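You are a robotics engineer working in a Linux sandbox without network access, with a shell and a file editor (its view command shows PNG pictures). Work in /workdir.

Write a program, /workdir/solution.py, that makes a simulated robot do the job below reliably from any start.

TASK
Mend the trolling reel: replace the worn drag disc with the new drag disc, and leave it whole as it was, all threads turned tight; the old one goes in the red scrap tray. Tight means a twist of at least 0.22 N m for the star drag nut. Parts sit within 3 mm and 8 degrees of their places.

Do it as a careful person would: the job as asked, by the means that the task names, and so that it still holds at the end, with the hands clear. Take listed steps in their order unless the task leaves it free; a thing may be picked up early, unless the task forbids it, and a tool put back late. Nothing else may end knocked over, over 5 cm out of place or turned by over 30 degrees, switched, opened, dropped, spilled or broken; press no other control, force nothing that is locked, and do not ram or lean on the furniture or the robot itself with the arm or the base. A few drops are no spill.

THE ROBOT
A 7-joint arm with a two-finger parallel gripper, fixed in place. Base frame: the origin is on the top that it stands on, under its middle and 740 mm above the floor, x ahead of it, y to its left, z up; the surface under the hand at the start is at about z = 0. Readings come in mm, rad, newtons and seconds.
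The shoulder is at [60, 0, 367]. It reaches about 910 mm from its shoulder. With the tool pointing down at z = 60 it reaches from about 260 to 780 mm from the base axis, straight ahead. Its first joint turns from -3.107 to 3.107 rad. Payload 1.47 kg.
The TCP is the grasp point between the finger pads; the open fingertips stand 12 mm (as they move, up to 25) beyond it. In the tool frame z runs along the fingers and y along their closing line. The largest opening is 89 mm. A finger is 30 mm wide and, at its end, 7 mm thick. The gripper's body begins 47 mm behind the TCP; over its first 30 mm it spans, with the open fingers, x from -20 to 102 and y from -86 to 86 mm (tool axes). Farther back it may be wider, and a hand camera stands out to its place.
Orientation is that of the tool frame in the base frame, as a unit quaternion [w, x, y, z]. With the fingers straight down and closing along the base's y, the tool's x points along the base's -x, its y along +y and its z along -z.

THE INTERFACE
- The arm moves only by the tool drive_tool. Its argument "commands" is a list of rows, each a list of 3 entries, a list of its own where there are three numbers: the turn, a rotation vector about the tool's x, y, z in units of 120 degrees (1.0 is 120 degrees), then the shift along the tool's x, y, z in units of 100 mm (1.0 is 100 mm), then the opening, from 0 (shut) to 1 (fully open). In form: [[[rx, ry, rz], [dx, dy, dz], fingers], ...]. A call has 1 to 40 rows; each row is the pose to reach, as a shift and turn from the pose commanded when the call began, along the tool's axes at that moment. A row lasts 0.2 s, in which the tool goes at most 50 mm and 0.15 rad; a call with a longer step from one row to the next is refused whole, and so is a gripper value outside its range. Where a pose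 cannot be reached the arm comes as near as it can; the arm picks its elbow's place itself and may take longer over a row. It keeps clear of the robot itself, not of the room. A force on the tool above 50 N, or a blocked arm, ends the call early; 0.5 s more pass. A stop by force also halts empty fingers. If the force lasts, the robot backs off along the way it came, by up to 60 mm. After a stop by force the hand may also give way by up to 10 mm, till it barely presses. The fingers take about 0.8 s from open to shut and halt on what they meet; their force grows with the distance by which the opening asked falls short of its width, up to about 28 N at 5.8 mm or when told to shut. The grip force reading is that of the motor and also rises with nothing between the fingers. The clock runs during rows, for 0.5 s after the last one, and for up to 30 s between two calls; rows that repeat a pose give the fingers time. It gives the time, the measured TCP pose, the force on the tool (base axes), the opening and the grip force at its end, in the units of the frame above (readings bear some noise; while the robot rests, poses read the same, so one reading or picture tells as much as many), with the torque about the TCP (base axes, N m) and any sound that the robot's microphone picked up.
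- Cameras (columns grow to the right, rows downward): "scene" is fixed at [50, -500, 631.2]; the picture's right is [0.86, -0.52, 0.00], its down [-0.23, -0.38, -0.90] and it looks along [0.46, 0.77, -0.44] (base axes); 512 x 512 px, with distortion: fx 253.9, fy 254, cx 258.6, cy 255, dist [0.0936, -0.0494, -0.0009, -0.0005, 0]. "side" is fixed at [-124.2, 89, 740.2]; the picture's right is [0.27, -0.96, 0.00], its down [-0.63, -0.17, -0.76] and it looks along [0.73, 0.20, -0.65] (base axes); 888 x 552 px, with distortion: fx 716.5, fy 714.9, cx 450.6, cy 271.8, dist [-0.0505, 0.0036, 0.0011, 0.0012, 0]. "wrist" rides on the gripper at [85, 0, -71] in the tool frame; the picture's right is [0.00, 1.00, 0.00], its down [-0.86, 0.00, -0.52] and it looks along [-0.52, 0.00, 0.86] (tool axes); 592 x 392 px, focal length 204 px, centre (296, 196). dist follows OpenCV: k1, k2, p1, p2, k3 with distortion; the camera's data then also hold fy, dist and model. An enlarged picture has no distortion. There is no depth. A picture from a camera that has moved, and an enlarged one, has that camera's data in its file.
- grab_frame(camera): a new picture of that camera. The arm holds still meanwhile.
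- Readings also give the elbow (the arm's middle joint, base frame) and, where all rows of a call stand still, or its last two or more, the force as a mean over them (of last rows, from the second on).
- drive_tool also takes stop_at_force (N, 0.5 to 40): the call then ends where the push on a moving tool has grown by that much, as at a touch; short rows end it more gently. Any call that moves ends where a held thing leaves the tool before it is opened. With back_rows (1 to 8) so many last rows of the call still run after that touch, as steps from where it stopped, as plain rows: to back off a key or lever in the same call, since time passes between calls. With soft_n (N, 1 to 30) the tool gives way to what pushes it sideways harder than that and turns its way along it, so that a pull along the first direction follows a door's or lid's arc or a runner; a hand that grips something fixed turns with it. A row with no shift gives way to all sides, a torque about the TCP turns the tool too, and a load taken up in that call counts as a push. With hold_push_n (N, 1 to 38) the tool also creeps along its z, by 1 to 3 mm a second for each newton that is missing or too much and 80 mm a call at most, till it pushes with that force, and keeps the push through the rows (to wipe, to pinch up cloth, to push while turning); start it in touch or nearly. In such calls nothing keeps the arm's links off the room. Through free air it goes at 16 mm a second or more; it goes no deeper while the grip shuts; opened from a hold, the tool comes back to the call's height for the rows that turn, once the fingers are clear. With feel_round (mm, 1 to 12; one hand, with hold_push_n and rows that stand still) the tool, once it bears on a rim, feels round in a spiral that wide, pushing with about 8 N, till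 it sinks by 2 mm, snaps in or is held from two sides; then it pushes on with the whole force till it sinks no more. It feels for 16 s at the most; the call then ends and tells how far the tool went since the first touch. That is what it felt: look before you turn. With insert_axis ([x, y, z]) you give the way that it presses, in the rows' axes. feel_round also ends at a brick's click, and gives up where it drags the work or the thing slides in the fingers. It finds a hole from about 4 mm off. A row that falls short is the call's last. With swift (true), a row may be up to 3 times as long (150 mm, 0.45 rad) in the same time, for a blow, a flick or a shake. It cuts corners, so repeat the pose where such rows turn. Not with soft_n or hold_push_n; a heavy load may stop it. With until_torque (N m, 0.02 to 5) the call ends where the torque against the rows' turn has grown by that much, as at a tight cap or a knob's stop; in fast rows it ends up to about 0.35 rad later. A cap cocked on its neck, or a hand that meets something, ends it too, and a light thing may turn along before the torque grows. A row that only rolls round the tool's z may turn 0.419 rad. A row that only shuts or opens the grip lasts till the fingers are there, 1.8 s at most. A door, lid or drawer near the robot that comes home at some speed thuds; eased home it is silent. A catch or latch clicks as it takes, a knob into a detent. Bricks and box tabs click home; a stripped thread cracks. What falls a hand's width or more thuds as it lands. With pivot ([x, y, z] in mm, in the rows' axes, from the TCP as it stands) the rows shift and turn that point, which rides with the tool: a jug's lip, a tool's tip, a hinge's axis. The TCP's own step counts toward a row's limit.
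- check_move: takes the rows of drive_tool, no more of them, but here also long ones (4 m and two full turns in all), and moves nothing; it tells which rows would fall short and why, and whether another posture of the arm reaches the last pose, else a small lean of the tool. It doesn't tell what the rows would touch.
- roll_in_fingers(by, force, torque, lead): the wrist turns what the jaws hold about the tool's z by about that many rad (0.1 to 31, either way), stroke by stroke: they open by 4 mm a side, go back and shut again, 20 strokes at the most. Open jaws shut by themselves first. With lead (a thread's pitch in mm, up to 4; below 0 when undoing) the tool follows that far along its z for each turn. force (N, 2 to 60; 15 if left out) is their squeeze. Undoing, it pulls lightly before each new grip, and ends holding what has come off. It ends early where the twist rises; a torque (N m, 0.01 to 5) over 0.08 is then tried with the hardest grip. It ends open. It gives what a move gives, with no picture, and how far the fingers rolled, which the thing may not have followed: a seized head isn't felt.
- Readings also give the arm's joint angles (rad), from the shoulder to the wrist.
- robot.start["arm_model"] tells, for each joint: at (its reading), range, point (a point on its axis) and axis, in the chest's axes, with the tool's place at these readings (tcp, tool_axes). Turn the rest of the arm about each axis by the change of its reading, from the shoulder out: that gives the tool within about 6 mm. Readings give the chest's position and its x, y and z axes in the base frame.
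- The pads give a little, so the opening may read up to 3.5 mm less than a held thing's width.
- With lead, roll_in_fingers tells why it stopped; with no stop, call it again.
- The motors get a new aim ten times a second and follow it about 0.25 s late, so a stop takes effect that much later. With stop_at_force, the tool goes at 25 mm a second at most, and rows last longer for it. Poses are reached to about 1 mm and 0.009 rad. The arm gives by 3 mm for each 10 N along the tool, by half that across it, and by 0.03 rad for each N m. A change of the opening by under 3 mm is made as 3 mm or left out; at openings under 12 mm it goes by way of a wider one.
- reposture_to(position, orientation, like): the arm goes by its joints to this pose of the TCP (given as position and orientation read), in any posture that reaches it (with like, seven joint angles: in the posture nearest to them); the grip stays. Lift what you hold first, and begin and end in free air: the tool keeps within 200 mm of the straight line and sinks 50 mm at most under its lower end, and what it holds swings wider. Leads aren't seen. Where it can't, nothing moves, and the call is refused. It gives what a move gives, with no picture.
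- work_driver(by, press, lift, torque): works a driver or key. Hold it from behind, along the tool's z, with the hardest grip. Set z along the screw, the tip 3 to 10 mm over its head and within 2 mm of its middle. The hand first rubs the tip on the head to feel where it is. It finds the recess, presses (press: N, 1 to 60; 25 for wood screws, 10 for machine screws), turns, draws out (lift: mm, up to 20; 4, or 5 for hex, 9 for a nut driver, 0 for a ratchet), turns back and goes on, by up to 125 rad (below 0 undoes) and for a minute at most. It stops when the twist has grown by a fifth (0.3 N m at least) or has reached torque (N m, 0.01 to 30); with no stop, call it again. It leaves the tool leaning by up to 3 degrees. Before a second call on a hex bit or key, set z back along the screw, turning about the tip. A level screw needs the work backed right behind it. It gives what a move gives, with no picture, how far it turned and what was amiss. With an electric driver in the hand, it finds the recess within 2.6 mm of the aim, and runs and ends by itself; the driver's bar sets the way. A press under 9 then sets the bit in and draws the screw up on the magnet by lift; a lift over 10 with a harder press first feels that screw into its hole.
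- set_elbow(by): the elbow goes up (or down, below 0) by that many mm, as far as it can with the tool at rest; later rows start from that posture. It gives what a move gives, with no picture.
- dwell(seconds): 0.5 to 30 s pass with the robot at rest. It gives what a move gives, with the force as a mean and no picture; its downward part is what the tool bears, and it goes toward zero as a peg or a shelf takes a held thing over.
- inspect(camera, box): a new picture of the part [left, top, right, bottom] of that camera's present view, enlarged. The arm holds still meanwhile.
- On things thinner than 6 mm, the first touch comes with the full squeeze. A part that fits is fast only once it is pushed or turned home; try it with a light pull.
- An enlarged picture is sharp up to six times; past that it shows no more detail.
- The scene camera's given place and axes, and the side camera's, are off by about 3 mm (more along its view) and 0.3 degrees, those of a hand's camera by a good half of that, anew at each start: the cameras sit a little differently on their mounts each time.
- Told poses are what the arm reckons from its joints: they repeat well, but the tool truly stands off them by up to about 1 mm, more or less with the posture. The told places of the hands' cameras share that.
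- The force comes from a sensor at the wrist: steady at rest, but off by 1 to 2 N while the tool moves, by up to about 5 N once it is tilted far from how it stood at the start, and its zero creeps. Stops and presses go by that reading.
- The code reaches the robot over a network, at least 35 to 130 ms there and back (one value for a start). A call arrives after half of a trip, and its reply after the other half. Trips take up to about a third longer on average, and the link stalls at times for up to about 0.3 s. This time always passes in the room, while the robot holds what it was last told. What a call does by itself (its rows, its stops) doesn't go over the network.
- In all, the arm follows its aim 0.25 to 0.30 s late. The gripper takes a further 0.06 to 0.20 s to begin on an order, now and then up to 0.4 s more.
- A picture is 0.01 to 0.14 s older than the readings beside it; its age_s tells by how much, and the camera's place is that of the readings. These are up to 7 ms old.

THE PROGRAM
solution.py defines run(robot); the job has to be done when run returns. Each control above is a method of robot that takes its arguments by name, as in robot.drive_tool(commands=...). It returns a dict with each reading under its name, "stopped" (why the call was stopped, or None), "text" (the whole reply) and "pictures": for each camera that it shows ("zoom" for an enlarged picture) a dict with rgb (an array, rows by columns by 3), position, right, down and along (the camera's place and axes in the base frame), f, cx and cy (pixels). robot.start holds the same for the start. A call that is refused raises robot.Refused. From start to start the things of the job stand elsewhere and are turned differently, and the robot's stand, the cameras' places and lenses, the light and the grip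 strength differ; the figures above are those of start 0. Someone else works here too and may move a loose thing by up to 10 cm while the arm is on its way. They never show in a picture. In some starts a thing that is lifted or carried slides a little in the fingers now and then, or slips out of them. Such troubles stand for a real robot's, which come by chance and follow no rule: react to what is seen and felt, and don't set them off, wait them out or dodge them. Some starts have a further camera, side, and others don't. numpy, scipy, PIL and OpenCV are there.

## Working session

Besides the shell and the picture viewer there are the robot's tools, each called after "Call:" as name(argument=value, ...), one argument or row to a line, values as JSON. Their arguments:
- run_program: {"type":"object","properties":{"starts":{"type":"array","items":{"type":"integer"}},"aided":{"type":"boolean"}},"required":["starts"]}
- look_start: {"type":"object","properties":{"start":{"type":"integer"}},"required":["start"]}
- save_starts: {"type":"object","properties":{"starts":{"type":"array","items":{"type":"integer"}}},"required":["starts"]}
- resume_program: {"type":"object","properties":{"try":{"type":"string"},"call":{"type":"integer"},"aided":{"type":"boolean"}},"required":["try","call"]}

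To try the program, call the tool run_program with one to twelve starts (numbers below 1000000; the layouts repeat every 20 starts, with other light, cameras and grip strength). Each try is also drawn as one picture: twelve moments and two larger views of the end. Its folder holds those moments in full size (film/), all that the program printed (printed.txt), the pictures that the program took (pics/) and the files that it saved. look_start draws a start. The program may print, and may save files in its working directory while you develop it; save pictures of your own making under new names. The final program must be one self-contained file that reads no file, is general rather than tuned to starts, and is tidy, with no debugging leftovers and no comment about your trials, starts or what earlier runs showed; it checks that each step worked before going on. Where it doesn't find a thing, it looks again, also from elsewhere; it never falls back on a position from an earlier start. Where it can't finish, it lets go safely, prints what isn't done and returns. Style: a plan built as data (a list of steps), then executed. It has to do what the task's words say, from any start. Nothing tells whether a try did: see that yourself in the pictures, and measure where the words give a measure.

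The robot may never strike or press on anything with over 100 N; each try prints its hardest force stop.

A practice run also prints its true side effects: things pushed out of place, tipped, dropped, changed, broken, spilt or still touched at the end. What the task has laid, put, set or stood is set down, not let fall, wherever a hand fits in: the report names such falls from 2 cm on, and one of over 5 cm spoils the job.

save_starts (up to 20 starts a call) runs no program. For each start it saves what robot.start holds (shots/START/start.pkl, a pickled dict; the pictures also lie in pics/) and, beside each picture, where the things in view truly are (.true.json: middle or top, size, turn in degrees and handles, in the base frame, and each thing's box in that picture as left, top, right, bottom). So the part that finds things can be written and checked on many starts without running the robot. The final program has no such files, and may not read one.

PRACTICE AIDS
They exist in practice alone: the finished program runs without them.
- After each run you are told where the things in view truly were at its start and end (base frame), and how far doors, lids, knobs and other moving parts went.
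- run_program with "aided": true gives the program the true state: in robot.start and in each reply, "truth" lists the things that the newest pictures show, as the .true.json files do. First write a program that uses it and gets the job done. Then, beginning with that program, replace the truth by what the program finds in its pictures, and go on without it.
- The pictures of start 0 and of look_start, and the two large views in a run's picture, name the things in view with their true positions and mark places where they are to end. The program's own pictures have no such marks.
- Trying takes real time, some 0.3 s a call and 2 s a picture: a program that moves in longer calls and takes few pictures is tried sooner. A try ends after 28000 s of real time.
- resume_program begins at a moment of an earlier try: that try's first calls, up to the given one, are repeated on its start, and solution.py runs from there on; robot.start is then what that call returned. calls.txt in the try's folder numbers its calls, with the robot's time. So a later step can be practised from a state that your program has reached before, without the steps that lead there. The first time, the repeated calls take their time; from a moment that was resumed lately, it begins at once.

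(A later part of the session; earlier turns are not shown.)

```bash
cd /workdir && ls && wc -l src/* && cat src/00_head.py src/10_const.py src/20_arm.py
```

```text
build.sh
cap1.py
capt.py
cfg.py
cols.py
common.py
crops.py
det.py
det2.py
det3.py
dev.py
dev_survey.py
drops.py
ds.py
ev.sh
fp.py
lg.sh
lib0.py
log.txt
mont.py
moved.py
pics
res.py
rp.py
runs
sc.py
scatter.py
shots
solution.py
sp.sh
src
src_v1
src_v2
start0
summ.py
t1.py
t2.py
t3.py
t4.py
t5.py
t6.py
t7.py
t8.py
tail.py
tumble.py
v
   15 src/00_head.py
   62 src/10_const.py
  211 src/20_arm.py
  299 src/30_view.py
  601 src/40_job.py
   51 src/50_plan.py
 1239 total
"""Mend the trolling reel: strip its spindle, swap the drag disc, build it up again.

Lengths are in mm and angles in rad, in the base frame unless a name says otherwise.
The hand's *heading* is the direction of the tool's x (the camera's side) seen from
above; its *lean* tips the hand's body towards that side, about the jaws' closing line.
"""
from contextlib import suppress
from dataclasses import dataclass, replace
from itertools import chain

import cv2
import numpy as np
from scipy import ndimage
from scipy.spatial.transform import Rotation

SHOULDER = np.array([60.0, 0.0])
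MAX_REACH = 760.0
MAX_ROLL = 2.2           # of the heading, to either side of the bearing
MAX_OPENING = 89.0
ROW_TURN, ROW_SHIFT, ROWS_A_CALL = np.radians(120), 100.0, 36
CAMERA_OUT = 85.0        # the hand camera's place along the tool's x
FINGERS_BELOW = 0.06     # the fingers show below this slope in the hand camera

SURVEY_HEIGHT = 380.0    # of the TCP, over everything on the table
CLEAR_HEIGHT = 145.0     # what is above this passes over the spindle
JAW_PLAY = 14.0          # the jaws open this much wider than a part
THIRD = 2 * np.pi / 3

SPINDLE_TOP = 127.0
PITCH, THREAD_TURNS = 1.25, 6.0
TIGHT = 0.38             # N m, with a margin over the 0.22 asked for
DISC_LEAN = np.radians(30)       # upright, the palm would meet the spindle before a disc is home
DISC_HOLD = (5.6, 0.0, 18.2)     # a disc's middle in the leaning hand's frame
BASE_RADIUS, BASE_TOP = 110.0, 18.0  # the reel's base with its brackets
STAND_RADIUS, STAND_SEAT, STAND_TOP = 34.0, 14.0, 24.0
TRAY_SIZE, TRAY_RIM, TRAY_FLOOR = (90.0, 110.0), 22.0, 4.0

UPRIGHT, LYING, INVERTED = range(3)
TIP_LEAN = np.radians(-65)       # a part that is set down tipped so far settles on its next side


@dataclass(frozen=True)
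class Part:
    name: str
    seat: float      # height of its underside in the whole reel
    height: float
    radius: float
    width: float     # between the jaws
    depth: float     # of its middle beyond the TCP in the upright hand
    rim: tuple       # (radius, foot, top) of its clearest round outline, above its underside
    face: float      # height of its largest upper face above its underside
    tint: tuple      # that face's log brightness, red over green and green over blue, less the table's
    likeness: float  # of outline and tint, from which on a thing is taken for this part
    sides: int = 0   # ways in which the jaws can take it; 0 for any
    loose: float = 0.0  # how far above its seat it rests till it is pushed or screwed on


CAP = Part("spindle cap", 119, 16, 8, 16, 19.5, (8, 0, 12), 11, (-0.6, 0.85, -0.09), 0.25, loose=1.0)
NUT = Part("star drag nut", 100, 14, 21, 42, 18.5, (4, 14, 14), 14, (-0.95, -0.08, -0.18), 0.17,
           sides=6, loose=PITCH * THREAD_TURNS)
SLEEVE = Part("spacer sleeve", 86, 14, 10, 20, 20.3, (5, 14, 14), 14, (0.35, -0.11, -0.22), 0.4)
RING = Part("pressure ring", 78, 8, 15.6, 31, 22.1, (5, 8, 8), 8, (0.15, -0.11, -0.22), 0.4)
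SPOOL = Part("reel spool", 40, 46, 50, 36, 29.5, (5, 38, 38), 26, (-0.2, 0.04, 0.33), 0.13, sides=2)
WORN_DISC = Part("worn drag disc", 34, 6, 23.4, 46.5, 21.8, (23.4, 0, 6), 6, (-0.7, -0.01, -0.13), 0.22)
NEW_DISC = Part("new drag disc", 34, 6, 23.4, 46.5, 21.8, (23.4, 0, 6), 6, (0.0, 0.07, 0.14), 0.25)
DISCS = (WORN_DISC, NEW_DISC)

# stacks of cylinders (radius, foot, top, colour), from the bottom up
TABLE = (160, 139, 102)
STAND_MODEL = [(50, 0, 0, TABLE), (STAND_RADIUS, 0, 6, (90, 60, 38)), (23.4, 14, 20, (175, 140, 90)),
               (5, 20, 24, (90, 58, 35))]
REEL_MODEL = [
    (110, 0, 0, TABLE), (68, 0, 18, (93, 64, 38)), (56, 18, 34, (32, 23, 14)),
    (50, 40, 43, (50, 42, 15)), (44, 43, 62, (64, 78, 30)), (50, 62, 66, (125, 103, 50)),
    (18, 66, 78, (110, 79, 28)), (16, 78, 86, (112, 97, 68)), (10, 86, 100, (132, 124, 112)),
    (17, 100, 114, (68, 58, 47)), (8, 119, 135, (142, 62, 48)),
]
# ---------------------------------------------------------------- geometry


def wrap(angle, period=2 * np.pi):
    return (angle + period / 2) % period - period / 2


def unit(angle):
    return np.array([np.cos(angle), np.sin(angle)])


def at(xy, z):
    return np.array([xy[0], xy[1], z], float)


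def distance(a, b):
    """Distance seen from above."""
    return np.linalg.norm(np.asarray(a)[..., :2] - np.asarray(b)[..., :2], axis=-1)


def bearing(place):
    """Direction from the shoulder: the heading at which the wrist is mid-range."""
    return np.arctan2(place[1] - SHOULDER[1], place[0] - SHOULDER[0])


def attitude(heading, lean=0.0):
    """The tool's axes, as columns."""
    return Rotation.from_euler("ZXY", [heading, np.pi, -lean]).as_matrix()


def fingertip(opening):
    """How far the fingertips stand beyond the TCP; they swing forward as they shut."""
    return np.interp(opening, [20, 32, 42, 48, 56, 70, 89], [25.3, 24.8, 24.1, 23.2, 22.0, 18.7, 12.2])


# ---------------------------------------------------------------- the arm


class Arm:
    """Absolute moves on top of drive_tool, whose rows count from the commanded pose."""

    def __init__(self, robot):
        self.robot = robot
        self.reading = robot.start
        self.jaws = min(1.0, self.width / MAX_OPENING)
        self.aim, self.aim_axes = self.position, self.axes
        self.snaps = 0  # how many have been heard

    @property
    def position(self):
        return np.array(self.reading["position"], float)

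    @property
    def axes(self):
        w, x, y, z = self.reading["orientation"]
        return Rotation.from_quat([x, y, z, w]).as_matrix()

    @property
    def width(self):
        return self.reading["width"]

    @property
    def force(self):
        return np.array(self.reading["wrist_force"], float)

    @property
    def twist(self):
        return self.reading["ft_torque"][2]

    @property
    def heading(self):
        """The heading, unwound so that it also tells which way the wrist is rolled."""
        rough = bearing(self.position) - self.reading["joint angles"][6]
        return rough + wrap(np.arctan2(self.aim_axes[0, 1], -self.aim_axes[1, 1]) - rough)

    @property
    def lean(self):
        return np.arctan2(-self.aim_axes[2, 0], -self.aim_axes[2, 2])

    def row(self, position, axes):
        turn = Rotation.from_matrix(self.aim_axes.T @ axes).as_rotvec()
        shift = self.aim_axes.T @ (position - self.aim)
        return [(turn / ROW_TURN).tolist(), (shift / ROW_SHIFT).tolist(), self.jaws]

    def drive(self, rows, **options):
        """Run rows; tells whether they ran to their end."""
        self.reading = self.robot.drive_tool(commands=rows, **options)
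        self.snaps += "heard: snap" in self.reading["text"]
        return not self.reading["stopped"]

    def trust_reading(self, share=1.0):
        """Draw the record of the commanded pose towards the measured one."""
        self.aim = self.aim + share * (self.position - self.aim)
        turn = Rotation.from_matrix(self.aim_axes.T @ self.axes).as_rotvec()
        self.aim_axes = self.aim_axes @ Rotation.from_rotvec(share * turn).as_matrix()

    def follow(self, poses, **options):
        """Go through poses, one a row; tells whether the last one was reached."""
        for first in range(0, len(poses), ROWS_A_CALL):
            batch = poses[first:first + ROWS_A_CALL]
            if self.drive([self.row(*pose) for pose in batch], **options):
                self.aim, self.aim_axes = batch[-1]
                continue
            if "row's line" in self.reading["stopped"]:
                line = batch[-1][0] - self.aim
                self.aim = self.aim + line * ((self.position - self.aim) @ line) / max(line @ line, 1e-6)
            else:
                self.trust_reading()
            return False
        return True

    def line(self, start, end, step):
        """Poses from one (position, heading, lean) to another, in rows that the arm accepts."""
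        turn = np.hypot(end[1] - start[1], end[2] - start[2])
        count = int(np.ceil(max(np.linalg.norm(end[0] - start[0]) / step, turn / 0.125, 1e-6)))
        return [(start[0] + (end[0] - start[0]) * k,
                 attitude(start[1] + (end[1] - start[1]) * k, start[2] + (end[2] - start[2]) * k))
                for k in np.arange(1, count + 1) / count]

    def route(self, stops, step):
        poses, here = [], (self.aim, self.heading, self.lean)
        for position, heading, lean in stops:
            if heading is None:
                heading = here[1]
            else:
                heading = bearing(position) + wrap(heading - bearing(position))
            there = (np.asarray(position, float), heading, here[2] if lean is None else lean)
            poses += self.line(here, there, step)
            poses.append(poses[-1])
            here = there
        return poses

    def travel(self, *stops, step=40.0):
        """Go through free air by way of stops (position, heading, lean); None keeps an angle."""
        done = self.follow(self.route(stops, step))
        if done:
            off = np.linalg.norm(self.position - self.aim)
            self.trust_reading(1.0 if off > 2.0 else 0.25)
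            done = off < 8.0
        return done

    def can_reach(self, position, heading, lean):
        poses = self.route([(at(position, self.aim[2]), heading, lean)], 400.0)[::-4][::-1]
        rows = [self.row(*pose) for pose in poses + [(position, poses[-1][1])]]
        return "would fall short" not in self.robot.check_move(commands=rows)

    def slide(self, position, force, gently=0.0):
        """Go straight till the push has grown by force, the last mm gently; tells whether it arrived."""
        way = np.asarray(position, float) - self.aim
        length = max(np.linalg.norm(way), 1e-6)
        brisk = max(length - gently, 0.0)
        marks = np.concatenate([np.linspace(0, brisk, int(np.ceil(brisk / 5)) + 1)[1:],
                                np.linspace(brisk, length, int(np.ceil((length - brisk) / 1.5)) + 1)[1:]])
        return self.follow([(self.aim + way * mark / length, self.aim_axes) for mark in marks], stop_at_force=force)

    def rise(self, by, force, gently=0.0):
        return self.slide(self.aim + (0, 0, by), force, gently)

    def roll(self, by, rise=0.0, step=0.4, **options):
        """Turn the upright hand, anticlockwise from above; tells whether it went all the way."""
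        count = int(np.ceil(abs(by) / step - 1e-6)) or 1
        rows = [[[0, 0, -by * k / count / ROW_TURN], [0, 0, -rise * k / count / ROW_SHIFT], self.jaws]
                for k in range(1, count + 1)]
        if not self.drive(rows + rows[-1:], **options):
            self.trust_reading()
            return False
        self.aim = self.aim + (0, 0, rise)
        self.aim_axes = self.aim_axes @ Rotation.from_rotvec([0, 0, -by]).as_matrix()
        return True

    def feel_for_hole(self):
        """Bear down lightly and feel round till the held thing sinks."""
        self.drive([self.row(self.aim, self.aim_axes)] * 3, hold_push_n=6, feel_round=4,
                   insert_axis=(-self.aim_axes[2]).tolist())
        self.trust_reading()

    def press_till_snap(self, limit, slack):
        """Push down ever harder and ease off again; tells whether something snapped.

        A loaded arm creeps sideways, so each step also gives way to the sideways force.
        """
        start, snaps, drift = self.aim, self.snaps, np.zeros(2)
        for _ in range(40):
            push = self.force - slack
            if self.snaps > snaps or push[2] > limit:
                break
            drift += 0.07 * push[:2]
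            self.follow([(self.aim + at(np.clip(drift + 0.15 * push[:2], -1, 1), -1.3), self.aim_axes)] * 2)
        self.follow(self.route([(start, None, None)], 4.0))
        return self.snaps > snaps

    def set_jaws(self, opening):
        """The opening for the rows to come."""
        self.jaws = float(np.clip(opening / MAX_OPENING, 0.0, 1.0))

    def grip(self, opening):
        self.set_jaws(opening)
        self.drive([self.row(self.aim, self.aim_axes)])

    def tuck_elbow(self):
        """Bring the elbow back over the line from shoulder to hand, with the hand where it is."""
        joints, ahead = self.reading["joint angles"], bearing(self.position)
        swing = (np.array(self.reading["elbow"][:2]) - SHOULDER) @ unit(ahead + np.pi / 2)
        if abs(swing) > 45 or abs(joints[2]) > 0.6:
            with suppress(self.robot.Refused):
                self.reading = self.robot.reposture_to(
                    position=self.reading["position"], orientation=self.reading["orientation"],
                    like=[ahead, 0, 0, joints[3], 0, joints[5], ahead - self.heading])
                self.trust_reading()
```

```bash
cd /workdir && cat src/30_view.py
```

```text
# ---------------------------------------------------------------- pictures


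class View:
    """One picture with its camera: relates places in the base frame to pixels."""

    def __init__(self, picture, hand=False, shift=0.0):
        self.rgb = np.asarray(picture["rgb"], np.float32)
        self.origin = np.asarray(picture["position"], float) + shift
        self.axes = np.array([picture["right"], picture["down"], picture["along"]], float)
        self.focal = np.array([picture["f"], picture.get("fy", picture["f"])], float)
        self.centre = np.array([picture["cx"], picture["cy"]], float) - 0.5
        self.dist = list(picture.get("dist", [0.0] * 5))
        self.last_row = self.rgb.shape[0] - 1
        if hand:
            self.last_row = min(self.last_row, self.centre[1] + FINGERS_BELOW * self.focal[1])

    def pixels(self, points):
        local = (np.asarray(points, float) - self.origin) @ self.axes.T
        depth = np.maximum(local[..., 2], 1e-3)
        x, y = local[..., 0] / depth, local[..., 1] / depth
        k1, k2, p1, p2, k3 = self.dist
        r2 = np.minimum(x * x + y * y, 3.2)
        gain = 1 + r2 * (k1 + r2 * (k2 + r2 * k3))
        bent = np.stack([x * gain + 2 * p1 * x * y + p2 * (r2 + 2 * x * x),
                         y * gain + p1 * (r2 + 2 * y * y) + 2 * p2 * x * y], -1)
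        return np.where((r2 < 3.2)[..., None], bent * self.focal + self.centre, -10.0)

    def shows(self, pixels):
        u, v = pixels[..., 0], pixels[..., 1]
        return (u >= 0) & (u <= self.rgb.shape[1] - 1) & (v >= 0) & (v <= self.last_row)

    def colours(self, points):
        """The colours at a 2-d array of points, and which of them are in view."""
        pixels = self.pixels(points).astype(np.float32)
        rgb = cv2.remap(self.rgb, pixels, None, cv2.INTER_LINEAR, borderMode=cv2.BORDER_REPLICATE)
        return rgb, self.shows(pixels)

    def carried(self, point, z):
        """Where the line of sight through a point meets the level z."""
        ray = np.asarray(point, float) - self.origin
        return self.origin + ray * (z - self.origin[2]) / ray[2]


def grid(centre, reach, cell, z=0.0):
    """A level square of points; the first index runs along x, the second along y."""
    steps = np.arange(-round(reach / cell), round(reach / cell) + 1) * cell
    x, y = np.meshgrid(centre[0] + steps, centre[1] + steps, indexing="ij")
    return np.stack([x, y, np.full_like(x, z)], -1)


def circles(centre, z, radii, count=72):
    """Points on level circles: one row a direction, one column a radius."""
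    ways = unit(np.arange(count) * 2 * np.pi / count).T
    xy = np.asarray(centre)[:2] + ways[:, None] * np.atleast_1d(radii)[None, :, None]
    return np.concatenate([xy, np.full(xy.shape[:2] + (1,), z)], -1)


def redness(rgb):
    return (rgb[..., 0] - rgb[..., 1]) / (rgb[..., 0] + rgb[..., 1] + 20)


def peaks(score, floor, apart, most):
    """Indices of the highest local maxima."""
    found = np.argwhere((score == ndimage.maximum_filter(score, apart)) & (score > floor))
    return [tuple(i) for i in found[np.argsort(-score[tuple(found.T)])[:most]]]


def likeness(view, xy, model):
    """How well a stack of coloured cylinders standing at xy explains the picture, up to 1."""
    outlines = [view.pixels(np.concatenate([circles(xy, z, radius, 24)[:, 0] for z in (foot, top)]))
                for radius, foot, top, _ in model]
    every = np.concatenate(outlines)
    if view.shows(every).mean() < 0.7 or every.min() == -10.0:
        return 0.0
    low = np.maximum(np.floor(every.min(0)).astype(int) - 1, 0)
    high = np.minimum(np.ceil(every.max(0)).astype(int) + 2, [view.rgb.shape[1], int(view.last_row)])
    seen = view.rgb[low[1]:high[1], low[0]:high[0]]
    label = np.zeros(seen.shape[:2], np.uint8)
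    for index, outline in enumerate(outlines, 1):
        cv2.fillConvexPoly(label, cv2.convexHull(((outline - low) * 16).astype(np.int32)), index, shift=4)
    inside = label[label > 0]
    weight = np.bincount(inside)[inside, None] ** -0.5

    def features(rgb):
        light = rgb.mean(1, keepdims=True)
        values = np.hstack([0.4 * light, rgb - light])
        values = (values - (values * weight).sum(0) / weight.sum()) * np.sqrt(weight)
        return values / (np.linalg.norm(values) + 1e-6)

    drawn = np.array([colour for *_, colour in model], float)[inside - 1]
    return float((features(drawn) * features(seen[label > 0])).sum())


def climb(score, start, steps):
    """Walk uphill on a function of a place, in ever smaller steps; gives (score, place)."""
    best = (score(start), np.asarray(start, float))
    for step in steps:
        for _ in range(8):
            near = max(((score(xy), xy) for xy in circles(best[1], 0, step, 4)[:, 0, :2]), key=lambda s: s[0])
            if near[0] <= best[0]:
                break
            best = near
    return best


def spot_reel(view):
    """(likeness, place) of the dark clump within reach that looks most like the reel."""
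    points = grid(SHOULDER, MAX_REACH + 100, 15.0, 30.0)
    rgb, shown = view.colours(points)
    light = np.log(rgb.mean(-1) + 10)
    dark = ndimage.gaussian_filter(light, 6) - ndimage.gaussian_filter(light, 2) > 0.1
    in_reach = (distance(points, SHOULDER) < MAX_REACH) & (distance(points, (0, 0)) > 240)

    def score(xy):
        return likeness(view, xy, REEL_MODEL)

    places = sorted(points[dark & shown & in_reach][:, :2], key=score)
    return max((climb(score, xy, (8, 3)) for xy in places[-6:]), key=lambda spot: spot[0], default=(0.0, None))


def spot_tray(view, reel):
    """The red tray's middle and the direction of its long side, or None."""
    points = grid(reel, 600, 2.5, TRAY_RIM)
    rgb, shown = view.colours(points)
    red = ndimage.gaussian_filter(redness(rgb), 0.7) * shown
    best, found = np.inf, None
    for level in (0.34, 0.28, 0.22):
        labels, count = ndimage.label(ndimage.binary_opening(ndimage.binary_fill_holes(red > level), iterations=2))
        for label in np.flatnonzero(np.bincount(labels.ravel())[1:] * 2.5 ** 2 > 6000) + 1:
            patch = points[labels == label][:, :2].astype(np.float32)
            middle, sides, turn = cv2.minAreaRect(patch)
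            misfit = np.abs(np.sort(sides) - TRAY_SIZE).max()
            filled = len(patch) * 2.5 ** 2 / np.prod(sides)
            if misfit < min(best, 45) and filled > 0.8 and distance(middle, reel) > 90:
                best, found = misfit, (np.array(middle), np.radians(turn + 90 * (sides[0] < sides[1])))
    return found


def outline(view, xy, radius, foot, top):
    """How sharply the picture changes across the outline of an upright cylinder at xy."""
    points = circles(xy, top, [radius - 1.0, radius + 1.0])
    near = (points[:, 1, :2] - points[:, 0, :2]) @ (view.origin[:2] - xy) > 2.0 * radius
    points[near, :, 2] = foot
    rgb, shown = view.colours(points)
    return np.mean(np.sqrt(np.linalg.norm(rgb[:, 0] - rgb[:, 1], axis=-1)) * shown.all(1))


def centre_on(view, guess, reach, radius, foot, top):
    """The exact place of an upright cylinder that stands within reach of the guess."""
    def score(xy):
        return outline(view, xy, radius, foot, top)

    return climb(score, max(grid(guess, reach, 1.5)[..., :2].reshape(-1, 2), key=score), (0.8, 0.3, 0.1))[1]


def spokes(view, xy, top):
    """The star nut's six dark spokes as a complex number whose angle is six times theirs."""
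    light = view.colours(circles(xy, top - 2, [16, 18, 20]))[0].max(-1).mean(1)
    return -(light * np.exp(6j * np.linspace(0, 2 * np.pi, len(light), endpoint=False))).mean() / (light.std() + 1)


def knobs(view, xy, top):
    """The spool's two white knobs as a complex number whose angle is twice theirs."""
    blue = view.colours(circles(xy, top, [36, 38, 40], 180))[0][..., 2].mean(1)
    white = np.maximum(blue - (np.median(blue) + blue.max()) / 2, 0)
    return (white * np.exp(2j * np.linspace(0, 2 * np.pi, len(white), endpoint=False))).sum() / (white.sum() + 1e-6)


def cap_on_side(view, xy, z):
    """If the cap's outline is square: its middle, and the direction of its top, where the corners are rounded."""
    for _ in range(3):
        red = redness(view.colours(circles(xy, z, np.arange(5.0, 14.0, 0.25)))[0])
        inner, outer = np.median(red[:, 0]), np.median(red[:, -1])
        reach = 0.25 * np.clip(3 * (red - outer) / max(inner - outer, 0.05) - 1, 0, 1).sum(1)
        waves = np.conj(np.fft.rfft(reach)) * 2 / len(reach)
        xy = xy + (waves[1].real, waves[1].imag)
    turns = np.angle(-waves[4]) / 4 + np.arange(4) * np.pi / 2
    return (xy, turns[np.argmax((waves[3] * np.exp(-3j * turns)).real)]) if abs(waves[4]) > 0.4 else None


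def tints(rgb):
    """Brightness and colour, in a form in which a cast or a change of exposure is a mere offset."""
    logs = np.log(rgb + 15)
    return np.stack([logs.mean(-1), logs[..., 0] - logs[..., 1], logs[..., 1] - logs[..., 2]], -1)


def slopes(values):
    """The gradient as a complex number, squared so that an edge reads the same from both sides."""
    dx, dy = np.gradient(values, axis=(0, 1))
    return (dx + 1j * dy) ** 2


def ways_to_lie(part):
    """The (posture, turn) in which a part is looked for."""
    ways = [(UPRIGHT, turn) for turn in range(0, 60 if part is NUT else 1, 6)]
    ways += [(LYING, turn) for turn in range(0, 180, 15)] * (part is SLEEVE) + [(INVERTED, 0)] * (part is CAP)
    return [(posture, np.radians(turn)) for posture, turn in ways]


def silhouette(part, posture, turn, cell):
    """How far the points of a grid lie inside the part's outline, seen from above."""
    points = grid((0, 0), 1.25 * part.radius + 4, cell)[..., :2]
    if posture == LYING:
        return np.minimum(part.height / 2 - abs(points @ unit(turn)), part.radius - abs(points @ unit(turn + np.pi / 2)))
    radii = distance(points, (0, 0))
    inside = part.radius - radii
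    if part is NUT:
        across = abs(points @ unit(turn + np.pi / 2 + np.arange(3) * np.pi / 3)).min(-1)
        return np.minimum(inside, np.maximum(13.5 - radii, 3.2 - across))
    bored = posture == INVERTED or part not in (CAP, SPOOL)
    return np.minimum(inside, radii - 4.6) if bored else inside


def part_scores(view, part, around, reach, foot):
    """Places near another, how much each has the part's outline and colour (1 is enough), and how it would lie."""
    def mean(values, weight):
        return cv2.filter2D(np.float32(values), -1, np.float32(weight))

    rgb, shown = view.colours(grid(view.origin, 200, 8.0))
    table = np.median(tints(rgb[shown]), axis=0)
    cell = 1.0 if reach < 100 else 2.0
    points = grid(around, reach + part.radius + 7, cell, foot + part.face)
    rgb, shown = view.colours(points)
    seen = tints(rgb) - table
    edges = slopes(ndimage.gaussian_filter(seen, (0.7, 0.7, 0))).sum(-1)
    edges *= shown / (abs(edges) + 0.00015 * cell)
    spread = np.array([0.45, 0.08, 0.08]) + 0.3 * np.abs(part.tint) * (0, 1, 1)
    coloured = np.exp(-0.5 * np.minimum((((seen - part.tint) / spread) ** 2).sum(-1), 4))
    ways, scores = ways_to_lie(part), []
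    for way in ways:
        inside = silhouette(part, *way, cell) / cell
        rim = slopes(inside) * np.exp(-(inside / 0.8) ** 2)
        face, beside = np.clip(inside, 0, 1), np.clip(1.5 - abs(inside + 1.5), 0, 1)
        outlined = (mean(edges.real, rim.real) + mean(edges.imag, rim.imag)) / abs(rim).sum()
        scores.append(outlined.clip(0) * mean(coloured, face / face.sum() - 0.5 * beside / beside.sum()))
    near = distance(points, around) < reach
    scores = np.array(scores)[:, near] / part.likeness
    return points[near][:, :2], scores.max(0), np.array(ways)[scores.argmax(0)]


def spot_stand(view, around, reach):
    """(likeness, place) of the new disc on its stand."""
    points = grid(around, reach, 4.0, 10.0)
    rgb, shown = view.colours(points)
    light = np.log(rgb.mean(-1) + 10)
    radii = distance(grid((0, 0), 48, 4.0), (0, 0))
    ring, rest = abs(radii - 30) < 4, (abs(radii - 14) < 6) | (abs(radii - 44) < 4)
    ringed = ndimage.correlate(light, rest / rest.sum() - ring / ring.sum()) * shown
    return max((climb(lambda xy: likeness(view, xy, STAND_MODEL), points[index][:2], (4, 1.5))
                for index in peaks(ringed, 0.05, 5, 25)), key=lambda spot: spot[0], default=(0.0, None))


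def bare_table(view, points, cell):
    """Which of these points show smooth wood of the table's colour."""
    rgb, shown = view.colours(points)
    logs = ndimage.gaussian_filter(np.log(rgb + 10), (0.7, 0.7, 0))
    smooth = shown & (np.hypot(*np.gradient(logs, cell, axis=(0, 1))).max(-1) < 0.021)
    tint = np.stack([logs[..., 0] - logs[..., 1], logs[..., 1] - logs[..., 2], logs.mean(-1)], -1)
    wooden = smooth & (tint[..., 1] > 0.15)
    if not wooden.any():
        return wooden
    tint -= np.median(tint[wooden], axis=0)
    return smooth & (abs(tint[..., 0]) < 0.06) & (tint[..., 1] > -0.22) & (tint[..., 2] > -0.7)


class Bench:
    """A map of the table around the reel: how far each place is from things in the way."""

    CELL, REACH = 4.0, 520.0

    def __init__(self, views, reel):
        points = grid(reel, self.REACH, self.CELL)
        self.corner = points[0, 0, :2]
        bare = np.any([bare_table(view, points, self.CELL) for view in views], axis=0)
        labels = ndimage.label(ndimage.binary_opening(bare, iterations=2))[0]
        bare = labels == np.argmax(np.bincount(labels[distance(points, reel) < 250], minlength=2)[1:]) + 1
        bare |= ~ndimage.binary_opening(~bare, iterations=2)
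        self.low = self.spread(~bare) - self.spread(bare)
        core = self.spread(bare | (distance(points, reel) < 125)) > 75
        self.tall = self.spread(core) - 75
        self.things = {}  # name: (place, radius, top)

    def spread(self, mask):
        return ndimage.distance_transform_edt(~mask) * self.CELL

    def room(self, points, but=None):
        """How far, seen from above, points are from the nearest thing that reaches up to them; below 0 inside."""
        points = np.atleast_2d(points)
        index = ((points[:, :2] - self.corner) / self.CELL).T
        low, tall = (ndimage.map_coordinates(field, index, order=1) for field in (self.low, self.tall))
        gaps = [tall, np.where(points[:, 2] < 17, low, np.inf)]
        gaps += [np.where(points[:, 2] < top + 1, distance(points, xy) - radius, np.inf)
                 for name, (xy, radius, top) in self.things.items() if name != but]
        return np.min(gaps, axis=0)

    def headroom(self, places):
        """How far places are from the nearest thing that is taller than the reel."""
        return self.room(np.insert(np.atleast_2d(places)[:, :2], 2, CLEAR_HEIGHT, axis=1))
```

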